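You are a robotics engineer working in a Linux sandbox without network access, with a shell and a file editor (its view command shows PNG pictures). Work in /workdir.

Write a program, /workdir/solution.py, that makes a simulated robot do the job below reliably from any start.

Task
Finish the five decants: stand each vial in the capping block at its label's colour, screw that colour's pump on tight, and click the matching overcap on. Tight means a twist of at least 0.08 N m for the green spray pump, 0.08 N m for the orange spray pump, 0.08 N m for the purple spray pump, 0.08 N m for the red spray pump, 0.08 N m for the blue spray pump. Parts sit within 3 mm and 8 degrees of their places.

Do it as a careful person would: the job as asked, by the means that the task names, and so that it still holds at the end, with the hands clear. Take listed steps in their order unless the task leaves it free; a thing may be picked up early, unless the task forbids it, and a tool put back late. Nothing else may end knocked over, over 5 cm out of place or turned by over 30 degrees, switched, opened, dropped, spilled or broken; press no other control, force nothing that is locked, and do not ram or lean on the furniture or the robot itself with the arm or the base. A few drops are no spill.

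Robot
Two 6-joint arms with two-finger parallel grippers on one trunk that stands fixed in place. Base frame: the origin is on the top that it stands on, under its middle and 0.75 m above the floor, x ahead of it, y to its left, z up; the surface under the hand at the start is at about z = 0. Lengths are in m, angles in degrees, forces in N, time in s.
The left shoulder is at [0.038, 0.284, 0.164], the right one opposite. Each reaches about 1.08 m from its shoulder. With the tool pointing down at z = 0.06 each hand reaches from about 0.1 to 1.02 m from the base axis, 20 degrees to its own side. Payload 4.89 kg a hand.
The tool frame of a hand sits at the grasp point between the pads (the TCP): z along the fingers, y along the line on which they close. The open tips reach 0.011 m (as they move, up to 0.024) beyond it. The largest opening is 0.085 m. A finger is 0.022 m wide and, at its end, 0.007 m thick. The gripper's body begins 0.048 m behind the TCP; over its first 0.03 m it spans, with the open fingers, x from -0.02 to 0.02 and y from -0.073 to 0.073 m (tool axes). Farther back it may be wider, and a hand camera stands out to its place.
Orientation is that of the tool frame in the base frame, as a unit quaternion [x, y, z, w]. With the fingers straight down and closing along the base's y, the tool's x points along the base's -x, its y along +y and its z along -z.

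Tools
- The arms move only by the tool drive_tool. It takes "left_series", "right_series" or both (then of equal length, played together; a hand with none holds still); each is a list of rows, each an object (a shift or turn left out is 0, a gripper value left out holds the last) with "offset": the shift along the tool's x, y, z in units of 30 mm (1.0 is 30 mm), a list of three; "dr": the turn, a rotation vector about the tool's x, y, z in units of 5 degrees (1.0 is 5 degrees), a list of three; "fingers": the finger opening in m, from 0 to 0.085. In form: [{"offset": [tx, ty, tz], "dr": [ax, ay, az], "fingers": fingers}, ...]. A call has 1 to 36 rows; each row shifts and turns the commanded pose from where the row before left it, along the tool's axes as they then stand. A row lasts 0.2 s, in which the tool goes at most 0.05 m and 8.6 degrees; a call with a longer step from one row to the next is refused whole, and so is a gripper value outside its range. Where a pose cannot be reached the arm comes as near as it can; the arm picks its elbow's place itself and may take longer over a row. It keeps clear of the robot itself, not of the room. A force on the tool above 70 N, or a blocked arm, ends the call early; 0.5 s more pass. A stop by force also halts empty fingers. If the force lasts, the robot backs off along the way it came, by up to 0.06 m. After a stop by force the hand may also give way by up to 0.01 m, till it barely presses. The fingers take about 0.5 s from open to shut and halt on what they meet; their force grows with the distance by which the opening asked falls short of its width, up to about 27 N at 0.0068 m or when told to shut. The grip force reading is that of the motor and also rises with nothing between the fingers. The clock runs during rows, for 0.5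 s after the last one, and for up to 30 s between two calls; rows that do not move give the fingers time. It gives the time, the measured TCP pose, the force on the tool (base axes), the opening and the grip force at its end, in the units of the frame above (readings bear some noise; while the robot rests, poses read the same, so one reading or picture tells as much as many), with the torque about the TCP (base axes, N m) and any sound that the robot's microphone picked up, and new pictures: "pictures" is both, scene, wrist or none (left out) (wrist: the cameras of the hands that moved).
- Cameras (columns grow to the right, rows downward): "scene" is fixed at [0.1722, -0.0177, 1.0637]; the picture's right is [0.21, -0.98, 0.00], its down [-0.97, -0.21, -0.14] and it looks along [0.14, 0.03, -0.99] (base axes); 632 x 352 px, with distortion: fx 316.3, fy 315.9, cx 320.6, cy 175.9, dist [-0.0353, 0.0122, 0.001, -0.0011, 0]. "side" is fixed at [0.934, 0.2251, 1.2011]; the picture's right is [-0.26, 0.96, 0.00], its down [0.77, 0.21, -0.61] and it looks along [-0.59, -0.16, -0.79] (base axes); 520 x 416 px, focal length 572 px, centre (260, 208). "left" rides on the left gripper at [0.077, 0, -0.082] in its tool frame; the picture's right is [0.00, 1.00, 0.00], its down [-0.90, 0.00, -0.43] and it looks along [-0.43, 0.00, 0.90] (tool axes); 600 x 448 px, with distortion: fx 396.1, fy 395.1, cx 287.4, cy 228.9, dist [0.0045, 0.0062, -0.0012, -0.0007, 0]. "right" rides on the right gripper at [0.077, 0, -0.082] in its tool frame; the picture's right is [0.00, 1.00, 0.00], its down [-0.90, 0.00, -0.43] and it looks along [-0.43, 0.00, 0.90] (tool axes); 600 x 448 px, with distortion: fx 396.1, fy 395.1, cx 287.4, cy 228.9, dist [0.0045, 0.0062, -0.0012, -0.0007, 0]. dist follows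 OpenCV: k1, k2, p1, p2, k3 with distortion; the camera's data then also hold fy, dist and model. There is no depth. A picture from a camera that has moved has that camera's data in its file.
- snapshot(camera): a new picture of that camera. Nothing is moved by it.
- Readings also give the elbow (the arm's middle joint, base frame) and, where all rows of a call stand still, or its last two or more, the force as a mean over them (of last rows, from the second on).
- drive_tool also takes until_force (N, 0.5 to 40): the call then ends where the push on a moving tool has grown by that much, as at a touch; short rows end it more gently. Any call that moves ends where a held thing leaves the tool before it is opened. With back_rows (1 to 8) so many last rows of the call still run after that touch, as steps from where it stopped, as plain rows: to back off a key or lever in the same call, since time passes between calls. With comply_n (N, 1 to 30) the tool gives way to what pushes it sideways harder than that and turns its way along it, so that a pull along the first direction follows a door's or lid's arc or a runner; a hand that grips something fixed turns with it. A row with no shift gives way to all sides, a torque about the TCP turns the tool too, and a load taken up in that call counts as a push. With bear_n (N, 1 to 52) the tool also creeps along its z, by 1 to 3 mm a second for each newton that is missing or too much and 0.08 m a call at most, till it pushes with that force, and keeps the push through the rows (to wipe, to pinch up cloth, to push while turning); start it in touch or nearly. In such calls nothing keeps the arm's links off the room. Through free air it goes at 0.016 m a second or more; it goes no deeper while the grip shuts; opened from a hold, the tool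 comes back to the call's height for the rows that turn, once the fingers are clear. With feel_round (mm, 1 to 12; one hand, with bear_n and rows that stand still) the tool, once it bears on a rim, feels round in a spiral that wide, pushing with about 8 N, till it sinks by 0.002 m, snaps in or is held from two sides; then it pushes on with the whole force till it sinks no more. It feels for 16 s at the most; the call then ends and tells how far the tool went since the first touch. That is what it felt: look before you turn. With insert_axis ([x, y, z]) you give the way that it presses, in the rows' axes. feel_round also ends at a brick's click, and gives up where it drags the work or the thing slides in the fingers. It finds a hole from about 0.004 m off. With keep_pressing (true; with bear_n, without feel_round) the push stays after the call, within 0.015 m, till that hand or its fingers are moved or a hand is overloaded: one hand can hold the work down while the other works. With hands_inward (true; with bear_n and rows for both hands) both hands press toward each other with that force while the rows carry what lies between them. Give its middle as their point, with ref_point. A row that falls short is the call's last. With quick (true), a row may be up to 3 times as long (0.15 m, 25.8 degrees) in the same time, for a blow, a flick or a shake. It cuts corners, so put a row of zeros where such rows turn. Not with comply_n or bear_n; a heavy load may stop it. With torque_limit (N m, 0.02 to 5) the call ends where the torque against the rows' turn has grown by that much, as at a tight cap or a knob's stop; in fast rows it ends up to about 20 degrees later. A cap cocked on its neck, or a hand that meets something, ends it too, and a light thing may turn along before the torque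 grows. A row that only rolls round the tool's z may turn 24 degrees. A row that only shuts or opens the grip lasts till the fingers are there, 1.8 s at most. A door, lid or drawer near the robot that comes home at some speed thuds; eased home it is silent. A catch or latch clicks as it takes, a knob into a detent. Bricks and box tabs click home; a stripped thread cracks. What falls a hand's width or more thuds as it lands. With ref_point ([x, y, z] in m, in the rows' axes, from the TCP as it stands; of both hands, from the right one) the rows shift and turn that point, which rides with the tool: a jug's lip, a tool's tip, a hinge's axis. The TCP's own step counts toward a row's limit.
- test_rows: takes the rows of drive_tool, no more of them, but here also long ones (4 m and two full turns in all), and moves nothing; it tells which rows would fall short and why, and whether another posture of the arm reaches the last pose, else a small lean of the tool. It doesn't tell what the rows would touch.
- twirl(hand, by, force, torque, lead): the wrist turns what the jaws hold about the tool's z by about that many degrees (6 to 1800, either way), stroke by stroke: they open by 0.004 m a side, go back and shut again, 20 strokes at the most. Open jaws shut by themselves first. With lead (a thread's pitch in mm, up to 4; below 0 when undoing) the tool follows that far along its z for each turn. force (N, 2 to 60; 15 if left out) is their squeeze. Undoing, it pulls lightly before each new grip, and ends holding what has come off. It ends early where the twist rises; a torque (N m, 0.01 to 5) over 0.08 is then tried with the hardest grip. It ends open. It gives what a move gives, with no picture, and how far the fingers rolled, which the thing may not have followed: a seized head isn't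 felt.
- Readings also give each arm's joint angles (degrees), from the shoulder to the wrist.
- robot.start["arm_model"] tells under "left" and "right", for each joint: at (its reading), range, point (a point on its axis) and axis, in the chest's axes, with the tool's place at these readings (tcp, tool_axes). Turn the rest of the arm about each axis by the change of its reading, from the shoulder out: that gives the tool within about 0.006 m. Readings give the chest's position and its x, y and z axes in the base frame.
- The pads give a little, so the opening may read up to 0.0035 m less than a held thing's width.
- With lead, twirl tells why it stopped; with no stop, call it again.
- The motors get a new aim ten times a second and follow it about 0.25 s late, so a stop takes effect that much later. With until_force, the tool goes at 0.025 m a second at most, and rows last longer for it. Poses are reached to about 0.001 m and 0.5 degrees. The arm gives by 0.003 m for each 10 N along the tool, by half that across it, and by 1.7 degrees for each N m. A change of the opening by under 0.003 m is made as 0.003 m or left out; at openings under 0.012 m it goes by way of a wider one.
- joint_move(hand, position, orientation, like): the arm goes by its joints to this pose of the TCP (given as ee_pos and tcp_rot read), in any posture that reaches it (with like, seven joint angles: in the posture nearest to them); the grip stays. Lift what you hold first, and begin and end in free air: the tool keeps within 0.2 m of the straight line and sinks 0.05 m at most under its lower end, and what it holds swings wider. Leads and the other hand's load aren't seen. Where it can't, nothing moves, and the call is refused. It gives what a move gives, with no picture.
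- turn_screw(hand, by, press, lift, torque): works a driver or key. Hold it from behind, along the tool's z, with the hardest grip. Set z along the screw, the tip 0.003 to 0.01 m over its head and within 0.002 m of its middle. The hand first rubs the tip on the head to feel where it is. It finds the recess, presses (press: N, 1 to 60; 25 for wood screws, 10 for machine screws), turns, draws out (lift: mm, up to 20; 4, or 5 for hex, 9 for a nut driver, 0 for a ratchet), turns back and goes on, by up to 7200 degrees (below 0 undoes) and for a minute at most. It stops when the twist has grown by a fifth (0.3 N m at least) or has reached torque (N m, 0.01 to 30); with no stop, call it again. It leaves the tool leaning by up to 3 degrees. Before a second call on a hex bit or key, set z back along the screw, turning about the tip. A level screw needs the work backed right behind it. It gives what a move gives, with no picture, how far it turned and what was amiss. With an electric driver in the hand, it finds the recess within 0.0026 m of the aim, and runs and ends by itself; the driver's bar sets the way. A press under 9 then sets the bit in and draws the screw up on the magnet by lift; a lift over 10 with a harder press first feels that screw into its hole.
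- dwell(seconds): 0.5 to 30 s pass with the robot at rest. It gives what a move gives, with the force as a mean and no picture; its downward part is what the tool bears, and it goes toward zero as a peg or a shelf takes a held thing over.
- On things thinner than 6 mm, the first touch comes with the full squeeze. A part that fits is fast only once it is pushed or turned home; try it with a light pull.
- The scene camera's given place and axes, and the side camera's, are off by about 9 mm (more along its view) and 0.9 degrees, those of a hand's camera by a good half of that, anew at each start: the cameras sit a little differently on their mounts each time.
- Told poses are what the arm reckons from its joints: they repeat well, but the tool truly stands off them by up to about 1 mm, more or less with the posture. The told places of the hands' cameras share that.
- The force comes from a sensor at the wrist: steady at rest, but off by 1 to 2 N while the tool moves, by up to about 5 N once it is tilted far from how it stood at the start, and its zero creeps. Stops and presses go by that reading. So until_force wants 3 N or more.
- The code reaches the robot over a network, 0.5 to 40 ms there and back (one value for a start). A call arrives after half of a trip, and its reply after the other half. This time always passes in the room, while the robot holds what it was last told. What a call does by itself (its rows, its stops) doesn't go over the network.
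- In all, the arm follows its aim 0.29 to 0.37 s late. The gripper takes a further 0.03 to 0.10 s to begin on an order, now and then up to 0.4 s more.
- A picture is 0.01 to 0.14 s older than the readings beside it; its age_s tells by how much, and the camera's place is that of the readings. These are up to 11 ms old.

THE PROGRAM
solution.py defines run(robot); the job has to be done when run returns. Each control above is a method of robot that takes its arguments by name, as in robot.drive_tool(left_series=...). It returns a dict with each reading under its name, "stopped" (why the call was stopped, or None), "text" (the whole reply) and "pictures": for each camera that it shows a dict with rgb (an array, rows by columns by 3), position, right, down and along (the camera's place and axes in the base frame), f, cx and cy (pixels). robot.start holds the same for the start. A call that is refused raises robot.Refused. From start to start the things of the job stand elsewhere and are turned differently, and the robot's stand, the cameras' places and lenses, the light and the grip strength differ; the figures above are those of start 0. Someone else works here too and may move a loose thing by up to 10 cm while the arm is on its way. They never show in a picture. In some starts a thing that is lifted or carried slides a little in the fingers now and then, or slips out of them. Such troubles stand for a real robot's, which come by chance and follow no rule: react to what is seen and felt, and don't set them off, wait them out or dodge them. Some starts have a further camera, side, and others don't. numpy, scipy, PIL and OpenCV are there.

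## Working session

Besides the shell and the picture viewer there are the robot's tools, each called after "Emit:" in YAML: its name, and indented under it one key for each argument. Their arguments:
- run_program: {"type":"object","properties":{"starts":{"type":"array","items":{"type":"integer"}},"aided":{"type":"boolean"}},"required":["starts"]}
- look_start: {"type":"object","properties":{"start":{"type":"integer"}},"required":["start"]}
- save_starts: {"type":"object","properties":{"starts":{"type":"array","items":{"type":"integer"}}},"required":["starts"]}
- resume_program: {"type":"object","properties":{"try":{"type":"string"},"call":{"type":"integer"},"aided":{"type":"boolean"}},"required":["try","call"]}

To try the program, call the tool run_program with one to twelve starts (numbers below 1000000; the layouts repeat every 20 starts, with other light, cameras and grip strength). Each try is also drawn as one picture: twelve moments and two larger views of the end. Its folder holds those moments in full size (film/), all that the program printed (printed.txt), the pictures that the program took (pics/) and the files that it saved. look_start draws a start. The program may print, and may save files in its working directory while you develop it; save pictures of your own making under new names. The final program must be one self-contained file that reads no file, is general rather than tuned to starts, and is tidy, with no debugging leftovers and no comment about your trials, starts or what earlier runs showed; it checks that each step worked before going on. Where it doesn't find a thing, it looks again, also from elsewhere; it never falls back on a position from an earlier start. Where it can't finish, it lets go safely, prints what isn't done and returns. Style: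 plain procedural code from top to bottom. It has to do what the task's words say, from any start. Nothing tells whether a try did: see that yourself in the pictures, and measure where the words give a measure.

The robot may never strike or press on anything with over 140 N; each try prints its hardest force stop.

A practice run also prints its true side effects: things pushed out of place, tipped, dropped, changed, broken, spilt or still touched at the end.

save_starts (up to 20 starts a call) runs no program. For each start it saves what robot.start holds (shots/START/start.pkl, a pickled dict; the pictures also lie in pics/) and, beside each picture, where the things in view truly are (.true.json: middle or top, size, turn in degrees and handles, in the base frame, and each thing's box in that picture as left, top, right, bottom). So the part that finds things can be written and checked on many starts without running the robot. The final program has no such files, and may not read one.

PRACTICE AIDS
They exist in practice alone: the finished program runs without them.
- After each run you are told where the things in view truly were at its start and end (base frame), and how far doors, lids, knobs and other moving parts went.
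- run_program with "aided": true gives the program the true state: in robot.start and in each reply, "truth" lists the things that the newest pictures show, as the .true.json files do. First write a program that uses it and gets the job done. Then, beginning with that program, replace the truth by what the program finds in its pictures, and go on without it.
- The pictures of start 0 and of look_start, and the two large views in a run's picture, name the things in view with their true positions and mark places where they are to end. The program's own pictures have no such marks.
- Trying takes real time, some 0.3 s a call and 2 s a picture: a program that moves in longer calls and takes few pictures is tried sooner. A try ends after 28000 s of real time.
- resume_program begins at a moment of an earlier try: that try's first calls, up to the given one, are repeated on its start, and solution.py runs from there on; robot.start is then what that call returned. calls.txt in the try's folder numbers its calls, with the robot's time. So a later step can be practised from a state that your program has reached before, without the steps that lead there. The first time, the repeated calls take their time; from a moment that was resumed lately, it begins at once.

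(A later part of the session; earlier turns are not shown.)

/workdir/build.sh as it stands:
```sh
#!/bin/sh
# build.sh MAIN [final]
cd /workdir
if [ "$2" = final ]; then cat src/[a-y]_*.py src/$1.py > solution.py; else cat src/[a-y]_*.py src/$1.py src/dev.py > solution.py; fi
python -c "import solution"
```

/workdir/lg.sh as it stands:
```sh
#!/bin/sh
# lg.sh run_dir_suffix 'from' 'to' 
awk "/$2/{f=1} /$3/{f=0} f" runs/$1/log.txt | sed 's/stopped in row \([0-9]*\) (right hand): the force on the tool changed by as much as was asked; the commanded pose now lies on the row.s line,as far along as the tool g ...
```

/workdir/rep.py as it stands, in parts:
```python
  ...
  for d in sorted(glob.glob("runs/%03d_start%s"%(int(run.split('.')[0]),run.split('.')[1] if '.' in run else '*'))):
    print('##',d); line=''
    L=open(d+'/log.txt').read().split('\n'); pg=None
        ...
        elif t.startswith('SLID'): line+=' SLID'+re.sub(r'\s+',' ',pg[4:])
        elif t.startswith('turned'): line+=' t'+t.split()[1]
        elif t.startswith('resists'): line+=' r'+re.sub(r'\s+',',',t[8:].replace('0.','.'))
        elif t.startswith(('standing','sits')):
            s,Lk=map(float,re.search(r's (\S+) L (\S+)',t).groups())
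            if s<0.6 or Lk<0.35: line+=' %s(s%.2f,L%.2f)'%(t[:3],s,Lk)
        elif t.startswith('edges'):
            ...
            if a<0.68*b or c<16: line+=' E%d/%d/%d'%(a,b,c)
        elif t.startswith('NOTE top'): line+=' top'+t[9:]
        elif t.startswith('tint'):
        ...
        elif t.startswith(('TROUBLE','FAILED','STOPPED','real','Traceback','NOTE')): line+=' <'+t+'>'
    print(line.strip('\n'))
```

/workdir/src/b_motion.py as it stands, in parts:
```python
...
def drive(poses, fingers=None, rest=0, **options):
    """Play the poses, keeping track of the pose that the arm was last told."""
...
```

Emit:
run_program:
  starts: [30,41,42,44,45,46,47,49,51,52,53,55]
  aided: true

```text
start 30: the program ran to its end; ended at 820 s after 781 calls; force stops 0; side effects: none; picture: runs/024_start30/film.png
truly, at the start (base frame, m): capping block middle [0.247, 0.015, 0.016], turned -127.0 degrees; citrus decant vial middle [0.218, 0.313, 0.034], turned -72.0 degrees; amber decant vial middle [0.198, 0.221, 0.034], turned -72.0 degrees; violet decant vial middle [0.252, 0.21, 0.034], turned -72.0 degrees; cedar decant vial middle [0.235, 0.261, 0.034], turned -72.0 degrees; marine decant vial middle [0.181, 0.272, 0.034], turned -72.0 degrees; green spray pump middle [0.259, -0.214, 0.036], turned -92.0 degrees; green overcap middle [0.208, -0.249, 0.034], turned -92.0 degrees; orange spray pump middle [0.256, -0.288, 0.036], turned -92.0 degrees; orange overcap middle [0.212, -0.138, 0.034], turned -92.0 degrees; purple spray pump middle [0.262, -0.14, 0.036], turned -92.0 degrees; purple overcap middle [0.206, -0.286, 0.034], turned -92.0 degrees; red spray pump middle [0.258, -0.251, 0.036], turned -92.0 degrees; red overcap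 middle [0.21, -0.175, 0.034], turned -92.0 degrees; blue spray pump middle [0.26, -0.177, 0.036], turned -92.0 degrees; blue overcap middle [0.209, -0.212, 0.034], turned -92.0 degrees
truly, at the end (base frame, m): capping block middle [0.248, 0.015, 0.016], turned -127.0 degrees; citrus decant vial middle [0.299, 0.084, 0.04], turned 140.0 degrees; amber decant vial middle [0.273, 0.049, 0.04], turned -40.0 degrees; violet decant vial middle [0.248, 0.015, 0.04], turned -40.0 degrees; cedar decant vial middle [0.222, -0.019, 0.04], turned -39.0 degrees; marine decant vial middle [0.196, -0.054, 0.04], turned -130.0 degrees; green spray pump middle [0.299, 0.084, 0.056], turned -125.0 degrees; green overcap middle [0.299, 0.084, 0.073], turned -25.0 degrees; orange spray pump middle [0.273, 0.049, 0.056], turned 41.0 degrees; orange overcap middle [0.273, 0.049, 0.073], turned -81.0 degrees; purple spray pump middle [0.248, 0.015, 0.056], turned -97.0 degrees; purple overcap middle [0.248, 0.015, 0.073], turned -73.0 degrees; red spray pump middle [0.222, -0.019, 0.056], turned 25.0 degrees; red overcap middle [0.222, -0.019, 0.073], turned -98.0 degrees; blue spray pump middle [0.196, -0.054, 0.056], turned -95.0 degrees; blue overcap middle [0.196, -0.054, 0.073], turned -99.0 degrees
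All five decants are finished.

start 41: the program ran to its end; ended at 863 s after 696 calls; force stops 0; side effects: none; picture: runs/024_start41/film.png
truly, at the start (base frame, m): capping block middle [0.193, 0.03, 0.016], turned -28.0 degrees; citrus decant vial middle [0.316, 0.367, 0.034], turned -90.0 degrees; amber decant vial middle [0.269, 0.286, 0.034], turned -90.0 degrees; violet decant vial middle [0.317, 0.259, 0.034], turned -90.0 degrees; cedar decant vial middle [0.317, 0.313, 0.034], turned -90.0 degrees; marine decant vial middle [0.269, 0.34, 0.034], turned -90.0 degrees; green spray pump middle [0.256, -0.161, 0.036], turned -90.0 degrees; green overcap middle [0.206, -0.198, 0.034], turned -90.0 degrees; orange spray pump middle [0.256, -0.235, 0.036], turned -90.0 degrees; orange overcap middle [0.206, -0.087, 0.034], turned -90.0 degrees; purple spray pump middle [0.256, -0.087, 0.036], turned -90.0 degrees; purple overcap middle [0.206, -0.235, 0.034], turned -90.0 degrees; red spray pump middle [0.256, -0.198, 0.036], turned -90.0 degrees; red overcap middle [0.206, -0.124, 0.034], turned -90.0 degrees; blue spray pump middle [0.256, -0.124, 0.036], turned -90.0 degrees; blue overcap middle [0.206, -0.161, 0.034], turned -90.0 degrees
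truly, at the end (base frame, m): capping block middle [0.19, 0.027, 0.016], turned -30.0 degrees; citrus decant vial middle [0.116, 0.071, 0.04], turned -123.0 degrees; amber decant vial middle [0.153, 0.049, 0.04], turned 147.0 degrees; violet decant vial middle [0.19, 0.027, 0.04], turned -123.0 degrees; cedar decant vial middle [0.227, 0.005, 0.04], turned -123.0 degrees; marine decant vial middle [0.264, -0.016, 0.04], turned 147.0 degrees; green spray pump middle [0.116, 0.071, 0.056], turned -68.0 degrees; green overcap middle [0.116, 0.071, 0.073], turned 45.0 degrees; orange spray pump middle [0.153, 0.049, 0.056], turned 84.0 degrees; orange overcap middle [0.153, 0.049, 0.073], turned -64.0 degrees; purple spray pump middle [0.19, 0.027, 0.056], turned -76.0 degrees; purple overcap middle [0.19, 0.027, 0.073], turned 49.0 degrees; red spray pump middle [0.227, 0.005, 0.056], turned 41.0 degrees; red overcap middle [0.227, 0.005, 0.073], turned -84.0 degrees; blue spray pump middle [0.264, -0.016, 0.056], turned -89.0 degrees; blue overcap middle [0.264, -0.016, 0.073], turned -121.0 degrees
All five decants are finished.

start 42: the program ran to its end; ended at 796 s after 659 calls; force stops 0; side effects: none; picture: runs/024_start42/film.png
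truly, at the start (base frame, m): capping block middle [0.236, 0.089, 0.016], turned -102.0 degrees; citrus decant vial middle [0.251, 0.358, 0.034], turned -108.0 degrees; amber decant vial middle [0.181, 0.295, 0.034], turned -108.0 degrees; violet decant vial middle [0.218, 0.255, 0.034], turned -108.0 degrees; cedar decant vial middle [0.235, 0.306, 0.034], turned -108.0 degrees; marine decant vial middle [0.197, 0.347, 0.034], turned -108.0 degrees; green spray pump middle [0.305, -0.161, 0.036], turned -85.0 degrees; green overcap middle [0.259, -0.202, 0.034], turned -85.0 degrees; orange spray pump middle [0.311, -0.235, 0.036], turned -85.0 degrees; orange overcap middle [0.25, -0.092, 0.034], turned -85.0 degrees; purple spray pump middle [0.299, -0.087, 0.036], turned -85.0 degrees; purple overcap middle [0.262, -0.239, 0.034], turned -85.0 degrees; red spray pump middle [0.308, -0.198, 0.036], turned -85.0 degrees; red overcap middle [0.253, -0.128, 0.034], turned -85.0 degrees; blue spray pump middle [0.302, -0.124, 0.036], turned -85.0 degrees; blue overcap middle [0.256, -0.165, 0.034], turned -85.0 degrees
truly, at the end (base frame, m): capping block middle [0.236, 0.089, 0.016], turned -102.0 degrees; citrus decant vial middle [0.254, 0.174, 0.04], turned -105.0 degrees; amber decant vial middle [0.245, 0.131, 0.04], turned -104.0 degrees; violet decant vial middle [0.236, 0.089, 0.04], turned -105.0 degrees; cedar decant vial middle [0.228, 0.047, 0.04], turned -105.0 degrees; marine decant vial middle [0.219, 0.005, 0.04], turned -105.0 degrees; green spray pump middle [0.254, 0.174, 0.056], turned -31.0 degrees; green overcap middle [0.254, 0.174, 0.073], turned 29.0 degrees; orange spray pump middle [0.245, 0.131, 0.056], turned 69.0 degrees;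 orange overcap middle [0.245, 0.131, 0.073], turned -75.0 degrees; purple spray pump middle [0.236, 0.089, 0.056], turned 1.0 degrees; purple overcap middle [0.236, 0.089, 0.073], turned 47.0 degrees; red spray pump middle [0.228, 0.047, 0.056], turned -28.0 degrees; red overcap middle [0.228, 0.047, 0.073], turned -83.0 degrees; blue spray pump middle [0.219, 0.005, 0.056], turned -48.0 degrees; blue overcap middle [0.219, 0.005, 0.073], turned -80.0 degrees
All five decants are finished.

start 44: the program ran to its end; ended at 820 s after 667 calls; force stops 0; side effects: none; picture: runs/024_start44/film.png
truly, at the start (base frame, m): capping block middle [0.202, 0.043, 0.016], turned -148.0 degrees; citrus decant vial middle [0.309, 0.392, 0.028], turned -170.0 degrees; amber decant vial middle [0.197, 0.267, 0.034], turned -96.0 degrees; violet decant vial middle [0.242, 0.235, 0.034], turned -96.0 degrees; cedar decant vial middle [0.248, 0.289, 0.034], turned -96.0 degrees; marine decant vial middle [0.203, 0.321, 0.034], turned -96.0 degrees; green spray pump middle [0.259, -0.159, 0.036], turned -92.0 degrees; green overcap middle [0.207, -0.195, 0.034], turned -92.0 degrees; orange spray pump middle [0.256, -0.233, 0.036], turned -92.0 degrees; orange overcap middle [0.211, -0.084, 0.034], turned -92.0 degrees; purple spray pump middle [0.261, -0.086, 0.036], turned -92.0 degrees; purple overcap middle [0.206, -0.232, 0.034], turned -92.0 degrees; red spray pump middle [0.257, -0.196, 0.036], turned -92.0 degrees; red overcap middle [0.21, -0.121, 0.034], turned -92.0 degrees; blue spray pump middle [0.26, -0.123, 0.036], turned -92.0 degrees; blue overcap middle [0.209, -0.158, 0.034], turned -92.0 degrees
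truly, at the end (base frame, m): capping block middle [0.201, 0.04, 0.016], turned -148.0 degrees; citrus decant vial middle [0.274, 0.086, 0.04], turned 119.0 degrees; amber decant vial middle [0.237, 0.063, 0.04], turned -151.0 degrees; violet decant vial middle [0.201, 0.041, 0.04], turned -150.0 degrees; cedar decant vial middle [0.165, 0.018, 0.04], turned -151.0 degrees; marine decant vial middle [0.128, -0.005, 0.04], turned -151.0 degrees; green spray pump middle [0.274, 0.086, 0.056], turned -69.0 degrees; green overcap middle [0.274, 0.086, 0.073], turned 23.0 degrees; orange spray pump middle [0.237, 0.063, 0.056], turned 58.0 degrees; orange overcap middle [0.237, 0.063, 0.073], turned -91.0 degrees; purple spray pump middle [0.201, 0.041, 0.056], turned -80.0 degrees; purple overcap middle [0.201, 0.041, 0.073], turned 50.0 degrees; red spray pump middle [0.165, 0.018, 0.056], turned 40.0 degrees; red overcap middle [0.165, 0.018, 0.073], turned -87.0 degrees; blue spray pump middle [0.128, -0.005, 0.056], turned -85.0 degrees; blue overcap middle [0.128, -0.005, 0.073], turned -88.0 degrees
All five decants are finished.

start 45: the program ran to its end; ended at 739 s after 651 calls; force stops 0; side effects: none; picture: runs/024_start45/film.png
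truly, at the start (base frame, m): capping block middle [0.215, 0.059, 0.016], turned 157.0 degrees; citrus decant vial middle [0.266, 0.37, 0.034], turned -65.0 degrees; amber decant vial middle [0.258, 0.276, 0.034], turned -65.0 degrees; violet decant vial middle [0.313, 0.272, 0.034], turned -65.0 degrees; cedar decant vial middle [0.29, 0.321, 0.034], turned -65.0 degrees; marine decant vial middle [0.235, 0.325, 0.034], turned -65.0 degrees; green spray pump middle [0.253, -0.146, 0.036], turned -82.0 degrees; green overcap middle [0.209, -0.189, 0.034], turned -82.0 degrees; orange spray pump middle [0.263, -0.219, 0.036], turned -82.0 degrees; orange overcap middle [0.194, -0.079, 0.034], turned -82.0 degrees; purple spray pump middle [0.243, -0.072, 0.036], turned -82.0 degrees; purple overcap middle [0.214, -0.226, 0.034], turned -82.0 degrees; red spray pump middle [0.258, -0.182, 0.036], turned -82.0 degrees; red overcap middle [0.199, -0.116, 0.034], turned -82.0 degrees; blue spray pump middle [0.248, -0.109, 0.036], turned -82.0 degrees; blue overcap middle [0.204, -0.152, 0.034], turned -82.0 degrees
truly, at the end (base frame, m): capping block middle [0.215, 0.059, 0.016], turned 157.0 degrees; citrus decant vial middle [0.294, 0.026, 0.04], turned 155.0 degrees; amber decant vial middle [0.255, 0.042, 0.04], turned -115.0 degrees; violet decant vial middle [0.215, 0.059, 0.04], turned -115.0 degrees; cedar decant vial middle [0.175, 0.076, 0.04], turned -115.0 degrees; marine decant vial middle [0.136, 0.092, 0.04], turned -116.0 degrees; green spray pump middle [0.294, 0.026, 0.056], turned -98.0 degrees; green overcap middle [0.294, 0.026, 0.073], turned 26.0 degrees; orange spray pump middle [0.255, 0.042, 0.056], turned 62.0 degrees; orange overcap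 middle [0.255, 0.042, 0.073], turned -117.0 degrees; purple spray pump middle [0.215, 0.059, 0.056], turned -80.0 degrees; purple overcap middle [0.215, 0.059, 0.073], turned 44.0 degrees; red spray pump middle [0.175, 0.076, 0.056], turned 19.0 degrees; red overcap middle [0.175, 0.076, 0.073], turned -123.0 degrees; blue spray pump middle [0.136, 0.092, 0.056], turned -83.0 degrees; blue overcap middle [0.136, 0.092, 0.073], turned -106.0 degrees
All five decants are finished.

start 46: the program ran to its end; ended at 1011 s after 772 calls; force stops 0; side effects: none; picture: runs/024_start46/film.png
truly, at the start (base frame, m): capping block middle [0.204, 0.115, 0.016], turned 66.0 degrees; citrus decant vial middle [0.281, 0.393, 0.034], turned -100.0 degrees; amber decant vial middle [0.219, 0.322, 0.034], turned -100.0 degrees; violet decant vial middle [0.262, 0.287, 0.034], turned -100.0 degrees; cedar decant vial middle [0.271, 0.34, 0.034], turned -100.0 degrees; marine decant vial middle [0.229, 0.375, 0.034], turned -100.0 degrees; green spray pump middle [0.284, -0.11, 0.036], turned -90.0 degrees; green overcap middle [0.235, -0.147, 0.034], turned -90.0 degrees; orange spray pump middle [0.285, -0.184, 0.036], turned -90.0 degrees; orange overcap middle [0.234, -0.036, 0.034], turned -90.0 degrees; purple spray pump middle [0.284, -0.036, 0.036], turned -90.0 degrees; purple overcap middle [0.235, -0.184, 0.034], turned -90.0 degrees; red spray pump middle [0.285, -0.147, 0.036], turned -90.0 degrees; red overcap middle [0.234, -0.073, 0.034], turned -90.0 degrees; blue spray pump middle [0.284, -0.073, 0.036], turned -90.0 degrees; blue overcap middle [0.234, -0.11, 0.034], turned -90.0 degrees
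truly, at the end (base frame, m): capping block middle [0.199, 0.11, 0.016], turned 66.0 degrees; citrus decant vial middle [0.164, 0.032, 0.04], turned -117.0 degrees; amber decant vial middle [0.182, 0.071, 0.04], turned -116.0 degrees; violet decant vial middle [0.199, 0.11, 0.04], turned -27.0 degrees; cedar decant vial middle [0.217, 0.15, 0.04], turned -26.0 degrees; marine decant vial middle [0.234, 0.189, 0.04], turned -117.0 degrees; green spray pump middle [0.164, 0.032, 0.056], turned -30.0 degrees; green overcap middle [0.164, 0.032, 0.073], turned 34.0 degrees; orange spray pump middle [0.182, 0.071, 0.056], turned 60.0 degrees; orange overcap middle [0.182, 0.071, 0.074], turned -86.0 degrees; purple spray pump middle [0.199, 0.11, 0.056], turned -33.0 degrees; purple overcap middle [0.199, 0.11, 0.074], turned 61.0 degrees; red spray pump middle [0.217, 0.15, 0.056], turned -38.0 degrees; red overcap middle [0.217, 0.149, 0.074], turned -92.0 degrees; blue spray pump middle [0.234, 0.189, 0.056], turned -45.0 degrees; blue overcap middle [0.234, 0.189, 0.073], turned -82.0 degrees
orange vial: it does not go in
All five decants are finished.

start 47: the program ran to its end; ended at 777 s after 650 calls; force stops 0; side effects: none; picture: runs/024_start47/film.png
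truly, at the start (base frame, m): capping block middle [0.21, 0.045, 0.016], turned 22.0 degrees; citrus decant vial middle [0.293, 0.371, 0.034], turned -71.0 degrees; amber decant vial middle [0.275, 0.278, 0.034], turned -71.0 degrees; violet decant vial middle [0.329, 0.269, 0.034], turned -71.0 degrees; cedar decant vial middle [0.311, 0.32, 0.034], turned -71.0 degrees; marine decant vial middle [0.257, 0.329, 0.034], turned -71.0 degrees; green spray pump middle [0.287, -0.153, 0.036], turned -101.0 degrees; green overcap middle [0.231, -0.18, 0.034], turned -101.0 degrees; orange spray pump middle [0.273, -0.226, 0.036], turned -101.0 degrees; orange overcap middle [0.253, -0.071, 0.034], turned -101.0 degrees; purple spray pump middle [0.302, -0.08, 0.036], turned -101.0 degrees; purple overcap middle [0.224, -0.216, 0.034], turned -101.0 degrees; red spray pump middle [0.28, -0.189, 0.036], turned -101.0 degrees; red overcap middle [0.245, -0.107, 0.034], turned -101.0 degrees; blue spray pump middle [0.294, -0.117, 0.036], turned -101.0 degrees; blue overcap middle [0.238, -0.143, 0.034], turned -101.0 degrees
truly, at the end (base frame, m): capping block middle [0.209, 0.043, 0.016], turned 22.0 degrees; citrus decant vial middle [0.129, 0.011, 0.04], turned -161.0 degrees; amber decant vial middle [0.169, 0.027, 0.04], turned -71.0 degrees; violet decant vial middle [0.209, 0.043, 0.04], turned -71.0 degrees; cedar decant vial middle [0.249, 0.059, 0.04], turned -71.0 degrees; marine decant vial middle [0.289, 0.075, 0.04], turned -161.0 degrees; green spray pump middle [0.129, 0.011, 0.056], turned -88.0 degrees; green overcap middle [0.129, 0.011, 0.074], turned 0.0 degrees; orange spray pump middle [0.169, 0.027, 0.056], turned 43.0 degrees; orange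 overcap middle [0.169, 0.027, 0.073], turned -111.0 degrees; purple spray pump middle [0.209, 0.043, 0.056], turned -86.0 degrees; purple overcap middle [0.209, 0.043, 0.073], turned 34.0 degrees; red spray pump middle [0.249, 0.059, 0.056], turned 18.0 degrees; red overcap middle [0.249, 0.059, 0.073], turned -107.0 degrees; blue spray pump middle [0.289, 0.075, 0.056], turned -103.0 degrees; blue overcap middle [0.289, 0.075, 0.073], turned -95.0 degrees
All five decants are finished.

start 49: the program ran to its end; ended at 758 s after 648 calls; force stops 0; side effects: none; picture: runs/024_start49/film.png
truly, at the start (base frame, m): capping block middle [0.249, 0.062, 0.016], turned 121.0 degrees; citrus decant vial middle [0.292, 0.339, 0.034], turned -83.0 degrees; amber decant vial middle [0.254, 0.252, 0.034], turned -83.0 degrees; violet decant vial middle [0.305, 0.232, 0.034], turned -83.0 degrees; cedar decant vial middle [0.299, 0.285, 0.034], turned -83.0 degrees; marine decant vial middle [0.247, 0.306, 0.034], turned -83.0 degrees; green spray pump middle [0.274, -0.157, 0.036], turned -87.0 degrees; green overcap middle [0.226, -0.197, 0.034], turned -87.0 degrees; orange spray pump middle [0.277, -0.231, 0.036], turned -87.0 degrees; orange overcap middle [0.22, -0.086, 0.034], turned -87.0 degrees; purple spray pump middle [0.27, -0.083, 0.036], turned -87.0 degrees; purple overcap middle [0.227, -0.234, 0.034], turned -87.0 degrees; red spray pump middle [0.275, -0.194, 0.036], turned -87.0 degrees; red overcap middle [0.222, -0.123, 0.034], turned -87.0 degrees; blue spray pump middle [0.272, -0.12, 0.036], turned -87.0 degrees; blue overcap middle [0.224, -0.16, 0.034], turned -87.0 degrees
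truly, at the end (base frame, m): capping block middle [0.249, 0.062, 0.016], turned 121.0 degrees; citrus decant vial middle [0.293, -0.012, 0.04], turned -152.0 degrees; amber decant vial middle [0.271, 0.025, 0.04], turned 118.0 degrees; violet decant vial middle [0.249, 0.062, 0.04], turned 28.0 degrees; cedar decant vial middle [0.227, 0.099, 0.04], turned 28.0 degrees; marine decant vial middle [0.204, 0.136, 0.04], turned -62.0 degrees; green spray pump middle [0.293, -0.012, 0.056], turned -96.0 degrees; green overcap middle [0.293, -0.012, 0.073], turned -3.0 degrees; orange spray pump middle [0.271, 0.025, 0.056], turned 67.0 degrees; orange overcap middle [0.271, 0.025, 0.074], turned -73.0 degrees; purple spray pump middle [0.249, 0.062, 0.056], turned -67.0 degrees; purple overcap middle [0.249, 0.062, 0.073], turned 78.0 degrees; red spray pump middle [0.227, 0.099, 0.056], turned 36.0 degrees; red overcap middle [0.227, 0.099, 0.073], turned -70.0 degrees; blue spray pump middle [0.204, 0.136, 0.056], turned -80.0 degrees; blue overcap middle [0.204, 0.136, 0.073], turned -42.0 degrees
All five decants are finished.

start 51: the program ran to its end; ended at 843 s after 676 calls; force stops 0; side effects: none; picture: runs/024_start51/film.png
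truly, at the start (base frame, m): capping block middle [0.198, 0.081, 0.016], turned 108.0 degrees; citrus decant vial middle [0.269, 0.368, 0.034], turned -106.0 degrees; amber decant vial middle [0.2, 0.303, 0.034], turned -106.0 degrees; violet decant vial middle [0.239, 0.264, 0.034], turned -106.0 degrees; cedar decant vial middle [0.254, 0.316, 0.034], turned -106.0 degrees; marine decant vial middle [0.215, 0.355, 0.034], turned -106.0 degrees; green spray pump middle [0.255, -0.147, 0.036], turned -81.0 degrees; green overcap middle [0.211, -0.191, 0.034], turned -81.0 degrees; orange spray pump middle [0.266, -0.22, 0.036], turned -81.0 degrees; orange overcap middle [0.194, -0.081, 0.034], turned -81.0 degrees; purple spray pump middle [0.243, -0.074, 0.036], turned -81.0 degrees; purple overcap middle [0.216, -0.228, 0.034], turned -81.0 degrees; red spray pump middle [0.26, -0.184, 0.036], turned -81.0 degrees; red overcap middle [0.2, -0.118, 0.034], turned -81.0 degrees; blue spray pump middle [0.249, -0.11, 0.036], turned -81.0 degrees; blue overcap middle [0.205, -0.155, 0.034], turned -81.0 degrees
truly, at the end (base frame, m): capping block middle [0.198, 0.081, 0.016], turned 108.0 degrees; citrus decant vial middle [0.225, 0.0, 0.04], turned -165.0 degrees; amber decant vial middle [0.211, 0.041, 0.04], turned -74.0 degrees; violet decant vial middle [0.198, 0.081, 0.04], turned -72.0 degrees; cedar decant vial middle [0.184, 0.122, 0.04], turned 15.0 degrees; marine decant vial middle [0.171, 0.163, 0.04], turned -74.0 degrees; green spray pump middle [0.225, 0.0, 0.056], turned 5.0 degrees; green overcap middle [0.225, 0.0, 0.073], turned 31.0 degrees; orange spray pump middle [0.211, 0.041, 0.056], turned 64.0 degrees; orange overcap middle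 [0.211, 0.041, 0.073], turned -69.0 degrees; purple spray pump middle [0.198, 0.081, 0.056], turned 0.0 degrees; purple overcap middle [0.198, 0.081, 0.073], turned 75.0 degrees; red spray pump middle [0.184, 0.122, 0.056], turned -27.0 degrees; red overcap middle [0.184, 0.122, 0.073], turned -67.0 degrees; blue spray pump middle [0.171, 0.163, 0.056], turned -63.0 degrees; blue overcap middle [0.171, 0.163, 0.073], turned -67.0 degrees
All five decants are finished.

start 52: the program ran to its end; ended at 827 s after 659 calls; force stops 0; side effects: none; picture: runs/024_start52/film.png
truly, at the start (base frame, m): capping block middle [0.215, 0.102, 0.016], turned 32.0 degrees; citrus decant vial middle [0.242, 0.384, 0.034], turned -84.0 degrees; amber decant vial middle [0.203, 0.298, 0.034], turned -84.0 degrees; violet decant vial middle [0.254, 0.277, 0.034], turned -84.0 degrees; cedar decant vial middle [0.248, 0.33, 0.034], turned -84.0 degrees; marine decant vial middle [0.198, 0.352, 0.034], turned -84.0 degrees; green spray pump middle [0.258, -0.141, 0.036], turned -64.0 degrees; green overcap middle [0.23, -0.196, 0.034], turned -64.0 degrees; orange spray pump middle [0.291, -0.207, 0.036], turned -64.0 degrees; orange overcap middle [0.181, -0.097, 0.034], turned -64.0 degrees; purple spray pump middle [0.226, -0.075, 0.036], turned -64.0 degrees; purple overcap middle [0.246, -0.229, 0.034], turned -64.0 degrees; red spray pump middle [0.275, -0.174, 0.036], turned -64.0 degrees; red overcap middle [0.197, -0.13, 0.034], turned -64.0 degrees; blue spray pump middle [0.242, -0.108, 0.036], turned -64.0 degrees; blue overcap middle [0.214, -0.163, 0.034], turned -64.0 degrees
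truly, at the end (base frame, m): capping block middle [0.214, 0.1, 0.016], turned 31.0 degrees; citrus decant vial middle [0.141, 0.055, 0.04], turned -149.0 degrees; amber decant vial middle [0.178, 0.077, 0.04], turned -151.0 degrees; violet decant vial middle [0.214, 0.1, 0.04], turned -152.0 degrees; cedar decant vial middle [0.251, 0.122, 0.04], turned -152.0 degrees; marine decant vial middle [0.288, 0.144, 0.04], turned -152.0 degrees; green spray pump middle [0.141, 0.055, 0.056], turned -71.0 degrees; green overcap middle [0.141, 0.055, 0.073], turned 68.0 degrees; orange spray pump middle [0.178, 0.077, 0.056], turned 19.0 degrees; orange overcap middle [0.178, 0.077, 0.073], turned -76.0 degrees; purple spray pump middle [0.214, 0.1, 0.056], turned -71.0 degrees; purple overcap middle [0.214, 0.1, 0.073], turned 82.0 degrees; red spray pump middle [0.251, 0.122, 0.056], turned -37.0 degrees; red overcap middle [0.251, 0.122, 0.073], turned -65.0 degrees; blue spray pump middle [0.288, 0.144, 0.056], turned -105.0 degrees; blue overcap middle [0.288, 0.144, 0.073], turned -90.0 degrees
All five decants are finished.

start 53: the program ran to its end; ended at 853 s after 662 calls; force stops 0; side effects: none; picture: runs/024_start53/film.png
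truly, at the start (base frame, m): capping block middle [0.22, 0.138, 0.016], turned -73.0 degrees; citrus decant vial middle [0.316, 0.414, 0.034], turned -107.0 degrees; amber decant vial middle [0.246, 0.351, 0.034], turned -107.0 degrees; violet decant vial middle [0.283, 0.31, 0.034], turned -107.0 degrees; cedar decant vial middle [0.3, 0.362, 0.034], turned -107.0 degrees; marine decant vial middle [0.262, 0.402, 0.034], turned -107.0 degrees; green spray pump middle [0.253, -0.106, 0.036], turned -95.0 degrees; green overcap middle [0.201, -0.139, 0.034], turned -95.0 degrees; orange spray pump middle [0.247, -0.18, 0.036], turned -95.0 degrees; orange overcap middle [0.21, -0.028, 0.034], turned -95.0 degrees; purple spray pump middle [0.26, -0.033, 0.036], turned -95.0 degrees; purple overcap middle [0.197, -0.176, 0.034], turned -95.0 degrees; red spray pump middle [0.25, -0.143, 0.036], turned -95.0 degrees; red overcap middle [0.207, -0.065, 0.034], turned -95.0 degrees; blue spray pump middle [0.257, -0.069, 0.036], turned -95.0 degrees; blue overcap middle [0.204, -0.102, 0.034], turned -95.0 degrees
truly, at the end (base frame, m): capping block middle [0.219, 0.137, 0.016], turned -72.0 degrees; citrus decant vial middle [0.192, 0.219, 0.04], turned -164.0 degrees; amber decant vial middle [0.205, 0.178, 0.04], turned -74.0 degrees; violet decant vial middle [0.219, 0.137, 0.04], turned -74.0 degrees; cedar decant vial middle [0.233, 0.096, 0.04], turned 16.0 degrees; marine decant vial middle [0.246, 0.055, 0.04], turned -74.0 degrees; green spray pump middle [0.192, 0.219, 0.056], turned -86.0 degrees; green overcap middle [0.192, 0.219, 0.073], turned 6.0 degrees; orange spray pump middle [0.205, 0.178, 0.056], turned 48.0 degrees; orange overcap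 middle [0.205, 0.178, 0.073], turned -98.0 degrees; purple spray pump middle [0.219, 0.137, 0.056], turned -97.0 degrees; purple overcap middle [0.219, 0.137, 0.073], turned 50.0 degrees; red spray pump middle [0.233, 0.096, 0.056], turned 16.0 degrees; red overcap middle [0.233, 0.096, 0.073], turned -84.0 degrees; blue spray pump middle [0.246, 0.055, 0.056], turned -94.0 degrees; blue overcap middle [0.246, 0.055, 0.073], turned -63.0 degrees
All five decants are finished.

start 55: the program ran to its end; ended at 750 s after 647 calls; force stops 0; side effects: none; picture: runs/024_start55/film.png
truly, at the start (base frame, m): capping block middle [0.207, 0.073, 0.016], turned -80.0 degrees; citrus decant vial middle [0.274, 0.367, 0.034], turned -102.0 degrees; amber decant vial middle [0.211, 0.298, 0.034], turned -102.0 degrees; violet decant vial middle [0.252, 0.261, 0.034], turned -102.0 degrees; cedar decant vial middle [0.263, 0.314, 0.034], turned -102.0 degrees; marine decant vial middle [0.222, 0.35, 0.034], turned -102.0 degrees; green overcap middle [0.227, -0.197, 0.034], turned -91.0 degrees; orange spray pump middle [0.276, -0.234, 0.036], turned -91.0 degrees; orange overcap middle [0.228, -0.086, 0.034], turned -91.0 degrees; purple spray pump middle [0.278, -0.086, 0.036], turned -91.0 degrees; purple overcap middle [0.226, -0.234, 0.034], turned -91.0 degrees; red spray pump middle [0.277, -0.197, 0.036], turned -91.0 degrees; red overcap middle [0.228, -0.123, 0.034], turned -91.0 degrees; blue spray pump middle [0.278, -0.123, 0.036], turned -91.0 degrees; blue overcap middle [0.227, -0.16, 0.034], turned -91.0 degrees; clear plastic bottle middle [0.583, 0.289, 0.086], turned 90.0 degrees
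truly, at the end (base frame, m): capping block middle [0.207, 0.073, 0.016], turned -80.0 degrees; citrus decant vial middle [0.192, 0.158, 0.04], turned -172.0 degrees; amber decant vial middle [0.199, 0.115, 0.04], turned -83.0 degrees; violet decant vial middle [0.207, 0.073, 0.04], turned -83.0 degrees; cedar decant vial middle [0.214, 0.031, 0.04], turned 7.0 degrees; marine decant vial middle [0.221, -0.012, 0.04], turned -83.0 degrees; green overcap middle [0.192, 0.158, 0.073], turned 23.0 degrees; orange spray pump middle [0.199, 0.115, 0.056], turned 67.0 degrees; orange overcap middle [0.199, 0.115, 0.073], turned -77.0 degrees; purple spray pump middle [0.207, 0.073, 0.056], turned -29.0 degrees; purple overcap middle [0.207, 0.073, 0.073], turned 54.0 degrees; red spray pump middle [0.214, 0.031, 0.056], turned -31.0 degrees; red overcap middle [0.214, 0.031, 0.073], turned -96.0 degrees; blue spray pump middle [0.221, -0.012, 0.056], turned -41.0 degrees; blue overcap middle [0.221, -0.012, 0.073], turned -69.0 degrees; test tube middle [0.396, 0.167, 0.082], turned 90.0 degrees
All five decants are finished.
```

```bash
cd /workdir; ./build.sh z_main; cp -r src src_v24; python - <<'E'
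s=open('/workdir/rep.py').read()
s=s.replace("        elif t.startswith('turned'): line+=' t'+t.split()[1]","        elif t.startswith('turned'):\n            if int(t.split()[1])>300: line+=' t'+t.split()[1]")
s=s.replace("line+=' r'+re.sub(r'\\s+',',',t[8:].replace('0.','.'))","v=list(map(float,t[9:].strip(' []').split())); line+=' r%d:%.2f'%(len(v),max(v,default=0))")
s=s.replace("line+=' top'+t[9:]","line+='' if 0.7<float(t[9:])<2 else ' top'+t[9:]")
s=s.replace("if s<0.6 or Lk<0.35","if s+Lk<0.95")
s=s.replace("print('##',d); line=''","print('##',d,end=''); line=''").replace("line.strip('\\n')","line")
open('/workdir/rep.py','w').write(s)
E
python rep.py 24 | sed 's/ h-\?[01]\b//g; s/ | [VPO][goprb]:\( |\|$\)/\1/g; s/ | [VPO][goprb]:\( |\|$\)/\1/g; s/ | [VPO][goprb]:\( |\|$\)/\1/g' | cut -c1-900
```

```text
## runs/024_start30
 Vg:
 Pg: h4 FEEL r5:0.13 t368 | Po: r4:0.14 t359 | Pp: r6:0.13 t371 | Pr: h4 FEEL r6:0.14 t368 | Pb: h4 FEEL h-2 r6:0.15 t367
 Og: h10 | Oo: h10 | Op: sta(s0.51,L0.34) h10 | Or: h10 top10.8 FEEL | Ob: h10 <real time 880 cpu 58>
## runs/024_start41
 Vg: SLID [ 0. -0. -12.3] [-0.2 -2.1 -0.1] s 0.57 0.79 h2 | Vb: SLID [ 0. -0.3 3.4] [ 0.1 16.8 -0. ] s 0.46 0.68 h6 FEEL h6 FEEL h6 E40/60/9 <NOTE block moved [-4.  -2.7  0.4 -2.1]> SLID [ 0. 0.1 -6.8] [ -0. -17.7 -0. ] s 0.71 0.93 h18 FEEL h-2
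 Pg: h4 FEEL r7:0.13 t372 | Po: h3 FEEL h-2 r3:0.14 t353 | Pp: h4 FEEL SLID [-0. 0.2 1.8] [ 0.2 0.2 -0. ] s 0.82 0.83 r4:0.13 t361 | Pr: h4 FEEL r4:0.14 t362 | Pb: h12 FEEL tint 1.46 r4:0.15 t362
 Og: h10 | Op: h10 | Or: h10 | Ob: tint 1.45 <real time 929 cpu 59>
## runs/024_start42
 Vg: | Vp: h19 FEEL | Vr: h18 FEEL
 Pg: r5:0.13 t368 | Po: h5 FEEL r2:0.13 t357 | Pp: h4 FEEL h-2 r4:0.14 t365 | Pr: r4:0.13 t363 | Pb: r3:0.13 t357
 Og: h9 | Oo: h10 | Op: h10 | Or: h10 | Ob: h10 <real time 809 cpu 54>
## runs/024_start44
 Vg: | Vp: h19 FEEL B[-1.1, -1.6, -0.1, 0.1] | Vb: SLID [ -0. -0. -19.7] [ 0. 11.1 0.1] s 0.50 0.93 h17 FEEL h7 FEEL h-2
 Pg: h5 FEEL SLID [-0. -0.2 1.6] [ 0.2 -0.8 0. ] s 0.93 0.93 r6:0.13 t375 | Po: r6:0.14 t370 | Pp: h5 FEEL SLID [-0. 0.2 2. ] [-0.6 -1. -0. ] s 0.90 0.89 r3:0.13 t356 | Pr: r3:0.16 t357 | Pb: r4:0.15 t363
 Og: | Or: h10 | Ob: h11 <real time 901 cpu 57>
## runs/024_start45
 Vg:
 Pg: r7:0.14 t371 | Po: r4:0.15 t363 | Pp: r2:0.13 t351 | Pr: h4 FEEL r3:0.15 t355 | Pb: h4 FEEL r2:0.15 t360
 Og: h10 | Oo: h10 | Op: h10 | Ob: h10 <real time 749 cpu 51>
## runs/024_start46
 Vg: E108/167/29 h19 FEEL | Vo: h19 FEEL SLID [ 0. -0.3 6.7] [ 0.2 21.5 -0.2] s 0.68 0.86 h9 FEEL h9 E82/113/3 <NOTE block moved [ 0.5 -5.1 -0.2  0.6]> SLID [ 0. 0.1 -1.9] [ 0.1 -3.1 -0.1] s 0.75 0.75 h23 FEEL h22 FEEL h19 B[-1.6, 0.2, 0.1, -0.9] h23 FEEL h22 FEEL h21 <TROUBLE it does not go in> SLID [ 0. 0. -3.1] [ -0.1 -11.3 -0.1] s 0.46 0.64 h13 FEEL SLID [-0. 0.2 3.3] [-0.1 8.3 -0.1] s 0.71 0.64 h6 FEEL h6 B[-1.3, 0.3, -0.0, -0.4] h18 FEEL | Vp: h19 FEEL B[-1.9, -0.6, 0.1, -0.1] | Vr: h19 FEEL
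 Pg: r3:0.13 t364 | Po: r5:0.13 t366 | Pp: h4 FEEL h-2 r5:0.13 t369 | Pr: r6:0.13 t374 | Pb: h5 FEEL h-2 B[-1.5, 1.1, -0.1, 0.9] r3:0.13 t353
 Og: h10 | Ob: <real time 1016 cpu 65>
## runs/024_start47
 Vg: SLID [ -0. -0.2 -12. ] [-0.1 10.5 -0.1] s 0.57 0.89 | Vb: SLID [ -0. 0.2 -11.7] [0.1 1.9 0.1] s 0.61 0.86 h19 FEEL B[-2.2, -1.4, -0.1, -0.4]
 Pg: h12 FEEL r2:0.13 t360 | Po: h-2 r2:0.13 t357 | Pp: r4:0.16 t359 | Pr: h4 FEEL r2:0.13 t352 | Pb: r3:0.13 t357
 Og: | Op: h8 top0.7 | Or: h10 | Ob: h10 <real time 899 cpu 56>
## runs/024_start49
 Vg: | Vr: SLID [0. 0. 2.8] [ 0.3 9.2 -0. ] s 0.71 0.86 h3
 Pg: r7:0.13 t373 | Po: r3:0.13 t358 | Pp: r7:0.13 t372 | Pr: r4:0.14 t361 | Pb: r2:0.14 t358
 Og: h10 | Op: h10 | Or: h10 | Ob: h10 <real time 725 cpu 53>
## runs/024_start51
 Vg: | Vr: SLID [ 0. -0. -3.3] [ 0.1 18.5 -0. ] s 0.54 0.82 h19 FEEL
 Pg: r2:0.13 t360 | Po: h4 FEEL SLID [-0. 0.4 2.1] [-1.1 -1. -0. ] s 0.86 0.74 r3:0.13 t364 | Pp: r11:0.11 t395 r5:0.15 t417 | Pr: r4:0.13 t363 | Pb: h4 FEEL SLID [ 0. -0.1 2.1] [-0.6 -0.6 -0. ] s 0.88 0.88 r6:0.13 t366
 Og: h10 | Oo: h10 | Op: h14 FEEL | Or: h10 | Ob: h10 <real time 1036 cpu 53>
## runs/024_start52
 Vg: | Vp: h18 FEEL B[-0.5, -1.8, -0.6, -0.7]
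 Pg: r3:0.14 t360 | Po: h4 FEEL r2:0.13 t359 | Pp: r3:0.13 t359 | Pr: r6:0.14 t370 | Pb: h4 FEEL r4:0.15 t353
 Og: h13 FEEL h11 | Oo: h10 | Op: h10 | Or: h10 | Ob: h10 <real time 974 cpu 56>
## runs/024_start53
 Vg: h20 FEEL B[-1.4, -0.5, -0.2, 1.1] | Vr: h19 FEEL | Vb: h19 FEEL
 Pg: r3:0.14 t359 | Po: h4 FEEL r2:0.17 t352 | Pp: h4 FEEL h-2 r3:0.14 t350 | Pr: h4 FEEL r2:0.13 t354 | Pb: r3:0.13 t352
 Og: | Oo: h10 | Op: h10 | Ob: h10 <real time 893 cpu 56>
## runs/024_start55
 Vg: | Vr: h19 FEEL
 Pg: r4:0.13 t362 | Po: r4:0.14 t354 | Pp: r5:0.13 t364 | Pr: r4:0.13 t365 | Pb: r1:0.13 t354
 Og: | Oo: h10 | Op: h10 | Or: h10 | Ob: h10 <real time 785 cpu 54>
```

```bash
cd /workdir && ./lg.sh 024_start46 '===== vial orange' 'TROUBLE' 330 | grep -v "edges\|T [a-z]* spray\|overcap\|pic" | sed "s/{'bear_n.*]} /FEEL /; s/{'until_force': 3.5}/U/; s/ drive //" | head -48; ./lg.sh 024_start41 '===== vial blue' '===== pump' 330 | grep -v "edges\|T [a-z]* spray\|overcap\|pic" | sed "s/{'bear_n.*]} /FEEL /; s/{'until_force': 3.5}/U/; s/ drive //" | sed -n '7,24p'
```

```text
   >> ===== vial orange
#100 124s [219.0,319.1,105.3] yaw=259.6 z=[2.6,14.4] F=[0.7,-0.2,0.3] Tz=0.05 w=34.3  
   >> standing vial orange [218.8 321.6   5.8] moved [ 0.1 -0.4  0. ] s 0.96 L 0.80
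#102 125s [219.0,319.1,105.4] yaw=259.6 z=[2.6,14.4] F=[0.7,-0.4,0.4] Tz=0.05 w=34.3  
#103 128s{'until_force': 5} [218.6,318.1,55.8] yaw=259.6 z=[2.6,14.4] F=[0.7,-0.4,-0.2] Tz=0.07 w=34.3  
#104 129s [218.7,318.1,55.7] yaw=259.5 z=[2.2,14.7] F=[0.7,-0.6,0.3] Tz=0.06 w=21.1  
   >> standing vial orange [218.8 321.4   5.8] moved [ 0.1 -0.3 -0. ] s 0.86 L 0.78
   >> grasp [-0.1  0.1 -0.2]
#106 130s [218.7,318.1,84.1] yaw=259.5 z=[2.2,14.7] F=[0.9,-0.5,-0.9] Tz=0.04 w=21.1  
#110 134s [185.9,72.3,165.3] yaw=244.6 z=[6.2,13.3] F=[1.1,-0.2,-0.4] Tz=0.06 w=21.1  
      T amber decant vial [188, 76, 143] -115.0 0 rel[2.1, 3.7, -22.3]
   >> block [-0.09  0.3   0.33 -0.01]
   >> grip [-0.  -0.1  0.4] [-0.2  1.5 -0. ] s 0.82 0.82
#112 136s [186.0,72.2,110.1] yaw=244.7 z=[6.1,13.4] F=[0.8,-0.6,-0.2] Tz=0.09 w=21.1  
   >> aim error [ 0.4 -0.5]
#113 138sU [185.2,72.6,80.7] yaw=244.7 z=[6.1,13.3] F=[0.3,-1.6,-0.7] Tz=0.08 w=20.7 STOP9 
      T amber decant vial [187, 76, 58] -115.0 0 rel[1.8, 3.4, -22.7]
   >> grip [0.  0.2 0.5] [-0.2  1.6 -0. ] s 0.82 0.82
   >> height 18.8 True
#115 160sFEEL [184.6,67.8,61.6] yaw=246.1 z=[6.6,13.6] F=[0.7,-1.0,5.1] Tz=0.05 w=20.7  ['the right tool went since the first touch: [-0.0007,-0.0048,-0.0001]']
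#116 160s [184.5,67.8,61.7] yaw=246.1 z=[6.6,13.6] F=[0.7,-0.3,0.7] Tz=0.04 w=20.7  
#117 162sU [184.6,67.8,61.7] yaw=246.1 z=[6.6,13.6] F=[0.9,-0.5,1.0] Tz=0.04 w=20.7 STOP3 
      T capping block [205, 111, 16] 66.0 0 
      T citrus decant vial [170, 33, 40] -114.0 0 rel[-14.6, -34.8, -21.7]
      T amber decant vial [186, 72, 40] -114.0 1 rel[1.4, 4.2, -21.7]
   >> grip [ 0.  -0.3  6.7] [ 0.2 21.5 -0.2] s 0.68 0.86
   >> SLID
   >> height 9.0 True
#119 168sFEEL [186.1,66.0,61.6] yaw=246.1 z=[5.9,14.3] F=[0.5,-0.7,0.9] Tz=0.05 w=20.7 stopped in row 2 (right hand): it sank and bears again,or is held from two sides; the commanded pose is now the measured one ['the righ
#120 169s [186.2,66.3,63.5] yaw=246.1 z=[5.8,14.4] F=[0.6,-0.4,-0.7] Tz=0.06 w=20.7  
#121 171sU [186.6,66.6,61.7] yaw=246.1 z=[6.0,14.3] F=[0.8,-0.5,0.9] Tz=0.07 w=20.7 STOP3 
      T amber decant vial [188, 71, 40] -114.0 1 rel[1.4, 4.4, -21.7]
   >> grip [ 0.  -0.2 -0.2] [ 0.1 -0.5 -0.2] s 0.71 0.64
   >> height 9.1 True
#123 172s [186.2,66.4,89.6] yaw=246.1 z=[5.8,14.4] F=[0.9,-0.5,-0.8] Tz=0.06 w=20.7  
#127 175s [187.3,75.4,165.3] yaw=245.3 z=[-3.4,-5.7] F=[-0.7,0.1,-0.6] Tz=0.05 w=20.7  
      T amber decant vial [185, 71, 143] -114.0 22 rel[-2.3, -4.4, -22.3]
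#130 178s [238.0,114.4,274.9] yaw=179.9 z=[-9.9,-0.2] F=[-0.8,0.6,-1.0] Tz=0.05 w=20.7  
      T amber decant vial [232, 114, 253] 180.0 25 rel[-6.0, -0.4, -21.9]
   >> NOTE block moved [ 0.5 -5.1 -0.2  0.6]
#135 182s [188.8,70.4,164.7] yaw=245.5 z=[-3.2,-5.6] F=[-0.6,0.7,-0.2] Tz=0.06 w=20.7  
      T amber decant vial [187, 66, 143] -114.0 22 rel[-1.8, -4.4, -21.7]
   >> block [-0.26 -0.04 -0.05 -0.05]
   >> grip [ 0.   0.1 -1.9] [ 0.1 -3.1 -0.1] s 0.75 0.75
   >> SLID
#137 184s [187.8,70.5,105.8] yaw=245.5 z=[-3.2,-5.6] F=[-0.5,0.5,-0.2] Tz=0.06 w=20.7  
   >> aim error [-0.1 -0.1]
#138 186sU [187.9,70.5,80.8] yaw=245.5 z=[-3.2,-5.6] F=[0.1,1.7,1.2] Tz=0.07 w=20.7 STOP8 
   >> standing vial blue [268.7 339.9   5.5] moved [-0.3  0.5 -0. ] s 0.82 L 0.78
   >> grasp [-0.2  0.1  0.7]
#186 193s [267.7,335.7,83.7] yaw=269.5 z=[1.1,14.9] F=[0.2,0.5,-1.0] Tz=0.0 w=21.3  
#190 198s [265.3,-10.0,165.7] yaw=151.5 z=[13.4,-7.5] F=[-0.8,-0.1,-0.3] Tz=-0.01 w=21.3  
      T marine decant vial [269, -12, 143] 152.0 1 rel[3.7, -2.0, -22.7]
   >> block [ 0.16 -0.33 -0.17  0.  ]
   >> grip [ 0.  -0.2  0.4] [ 0.   1.1 -0.1] s 0.86 0.79
#192 200s [266.1,-9.9,111.2] yaw=151.4 z=[13.3,-7.1] F=[-0.7,-0.6,0.4] Tz=0.02 w=20.6  
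   >> aim error [-0.  -0.3]
#193 203sU [266.4,-9.4,63.9] yaw=151.4 z=[13.3,-7.1] F=[-1.0,-0.6,1.1] Tz=0.03 w=20.6 STOP12 
      T marine decant vial [270, -11, 40] 152.0 0 rel[3.6, -1.6, -23.9]
   >> grip [ 0.  -0.3  3.4] [ 0.1 16.8 -0. ] s 0.46 0.68
   >> SLID
   >> height 6.1 True
#195 220sFEEL [262.0,-13.6,63.7] yaw=149.9 z=[13.0,-7.6] F=[3.8,4.3,3.7] Tz=-0.01 w=20.6  ['the right tool went since the first touch: [-0.0042,-0.0037,0.0]']
#196 221s [261.7,-14.0,64.3] yaw=149.8 z=[13.0,-7.5] F=[3.6,2.3,0.7] Tz=-0.06 w=20.6  
#197 222sU [261.8,-13.9,63.8] yaw=149.9 z=[12.9,-7.7] F=[2.6,0.7,0.7] Tz=-0.04 w=20.6 STOP3 
      T capping block [191, 28, 16] -30.0 0 
```

```bash
cd /workdir && cat > t19.py <<'E'
import re,glob,sys,numpy as np
VN=dict(zip(('green','orange','purple','red','blue'),('citrus','amber','violet','cedar','marine')))
for run in sys.argv[1:]:
  for d in sorted(glob.glob('runs/%03d_*'%int(run))):
    truth={}; tcp=None; L=open(d+'/log.txt').read().split('\n'); base=None
    for i,l in enumerate(L):
        m=re.match(r'\s+T (.*?) \[(-?\d+), (-?\d+), (-?\d+)\] (\S+) (\S+)',l)
        if m: truth[m[1]]=(np.array(list(map(int,m.groups()[1:4]))),float(m[6]))
        m=re.match(r'#\d+ \d+s drive.*? \[([-\d.]+),([-\d.]+),([-\d.]+)\] yaw',l)
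        if m: tcp=np.array(list(map(float,m.groups())))
        m=re.match(r'#(\d+) pic (\w+) (\w+) (\w+)',l)
        if m: pic=m.groups(); n={'vial':VN.get(m[4],'')+' decant vial','pump':m[4]+' spray pump','overcap':m[4]+' overcap'}.get(m[3])
        if '>> grasp' in l: base=truth[n][0][2]-tcp[2] if n in truth else None
        if '>> grip' in l and n in truth and base is not None:
            dz=truth[n][0][2]-tcp[2]-base; slid='SLID' in L[i+1]
            if (slid and (pic[2]=='vial' or pic[1]=='over')) or (pic[1]=='over' and (abs(dz)>1.9 or truth[n][1]>3)):
                print(d[5:],*pic,'true dz %.1f tilt %.0f'%(dz,truth[n][1]),re.sub(r'\s+',' ',l[11:]),'SLID' if slid else '')
E
python t19.py 19 22 24 | grep -v "019_start19"
```

```text
019_start17 173 over vial blue true dz -3.1 tilt 0 [-0. -0.1 -2.3] [0.1 1.2 0. ] s 0.43 0.89 SLID
019_start17 361 over pump red true dz 2.9 tilt 1 [-0. 0.5 1.3] [-0.4 -0.7 -0. ] s 0.88 0.88 
019_start6 77 over vial green true dz -14.1 tilt 11 [ 0. 0. -16.4] [0.1 8.3 0. ] s 0.50 0.82 SLID
019_start6 103 over vial orange true dz -4.0 tilt 1 [-0. 0.1 -3.2] [-0.1 0.5 -0. ] s 0.46 0.79 SLID
019_start6 128 down vial purple true dz -0.1 tilt 1 [0. 0.1 1.8] [0. 4.3 0. ] s 0.64 0.54 SLID
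024_start41 79 over vial green true dz -13.7 tilt 5 [ 0. -0. -12.3] [-0.2 -2.1 -0.1] s 0.57 0.79 SLID
024_start41 194 down vial blue true dz -1.7 tilt 0 [ 0. -0.3 3.4] [ 0.1 16.8 -0. ] s 0.46 0.68 SLID
024_start41 216 over vial blue true dz -2.3 tilt 17 [ 0. 0.1 -6.8] [ -0. -17.7 -0. ] s 0.71 0.93 SLID
024_start44 195 over vial blue true dz -18.5 tilt 11 [-0. -0.1 -0.9] [-0. -0.1 0. ] s 0.61 0.50 
024_start44 198 down vial blue true dz -18.0 tilt 11 [ -0. -0. -19.7] [ 0. 11.1 0.1] s 0.50 0.93 SLID
024_start46 118 down vial orange true dz 0.0 tilt 1 [ 0. -0.3 6.7] [ 0.2 21.5 -0.2] s 0.68 0.86 SLID
024_start46 136 over vial orange true dz 0.0 tilt 22 [ 0. 0.1 -1.9] [ 0.1 -3.1 -0.1] s 0.75 0.75 SLID
024_start46 153 over vial orange true dz 0.0 tilt 22 [0. 0.1 0.6] [ 0.1 -2.5 -0.2] s 0.71 0.75 
024_start46 171 down vial orange true dz -0.9 tilt 22 [ 0. 0. -3.1] [ -0.1 -11.3 -0.1] s 0.46 0.64 SLID
024_start46 175 down vial orange true dz 0.1 tilt 22 [-0. 0.2 3.3] [-0.1 8.3 -0.1] s 0.71 0.64 SLID
024_start47 79 over vial green true dz -11.5 tilt 10 [ -0. -0.2 -12. ] [-0.1 10.5 -0.1] s 0.57 0.89 SLID
024_start47 191 over vial blue true dz -12.6 tilt 1 [ -0. 0.2 -11.7] [0.1 1.9 0.1] s 0.61 0.86 SLID
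024_start49 166 down vial red true dz 0.1 tilt 0 [0. 0. 2.8] [ 0.3 9.2 -0. ] s 0.71 0.86 SLID
024_start51 166 down vial red true dz -1.7 tilt 5 [ 0. -0. -3.3] [ 0.1 18.5 -0. ] s 0.54 0.82 SLID
```

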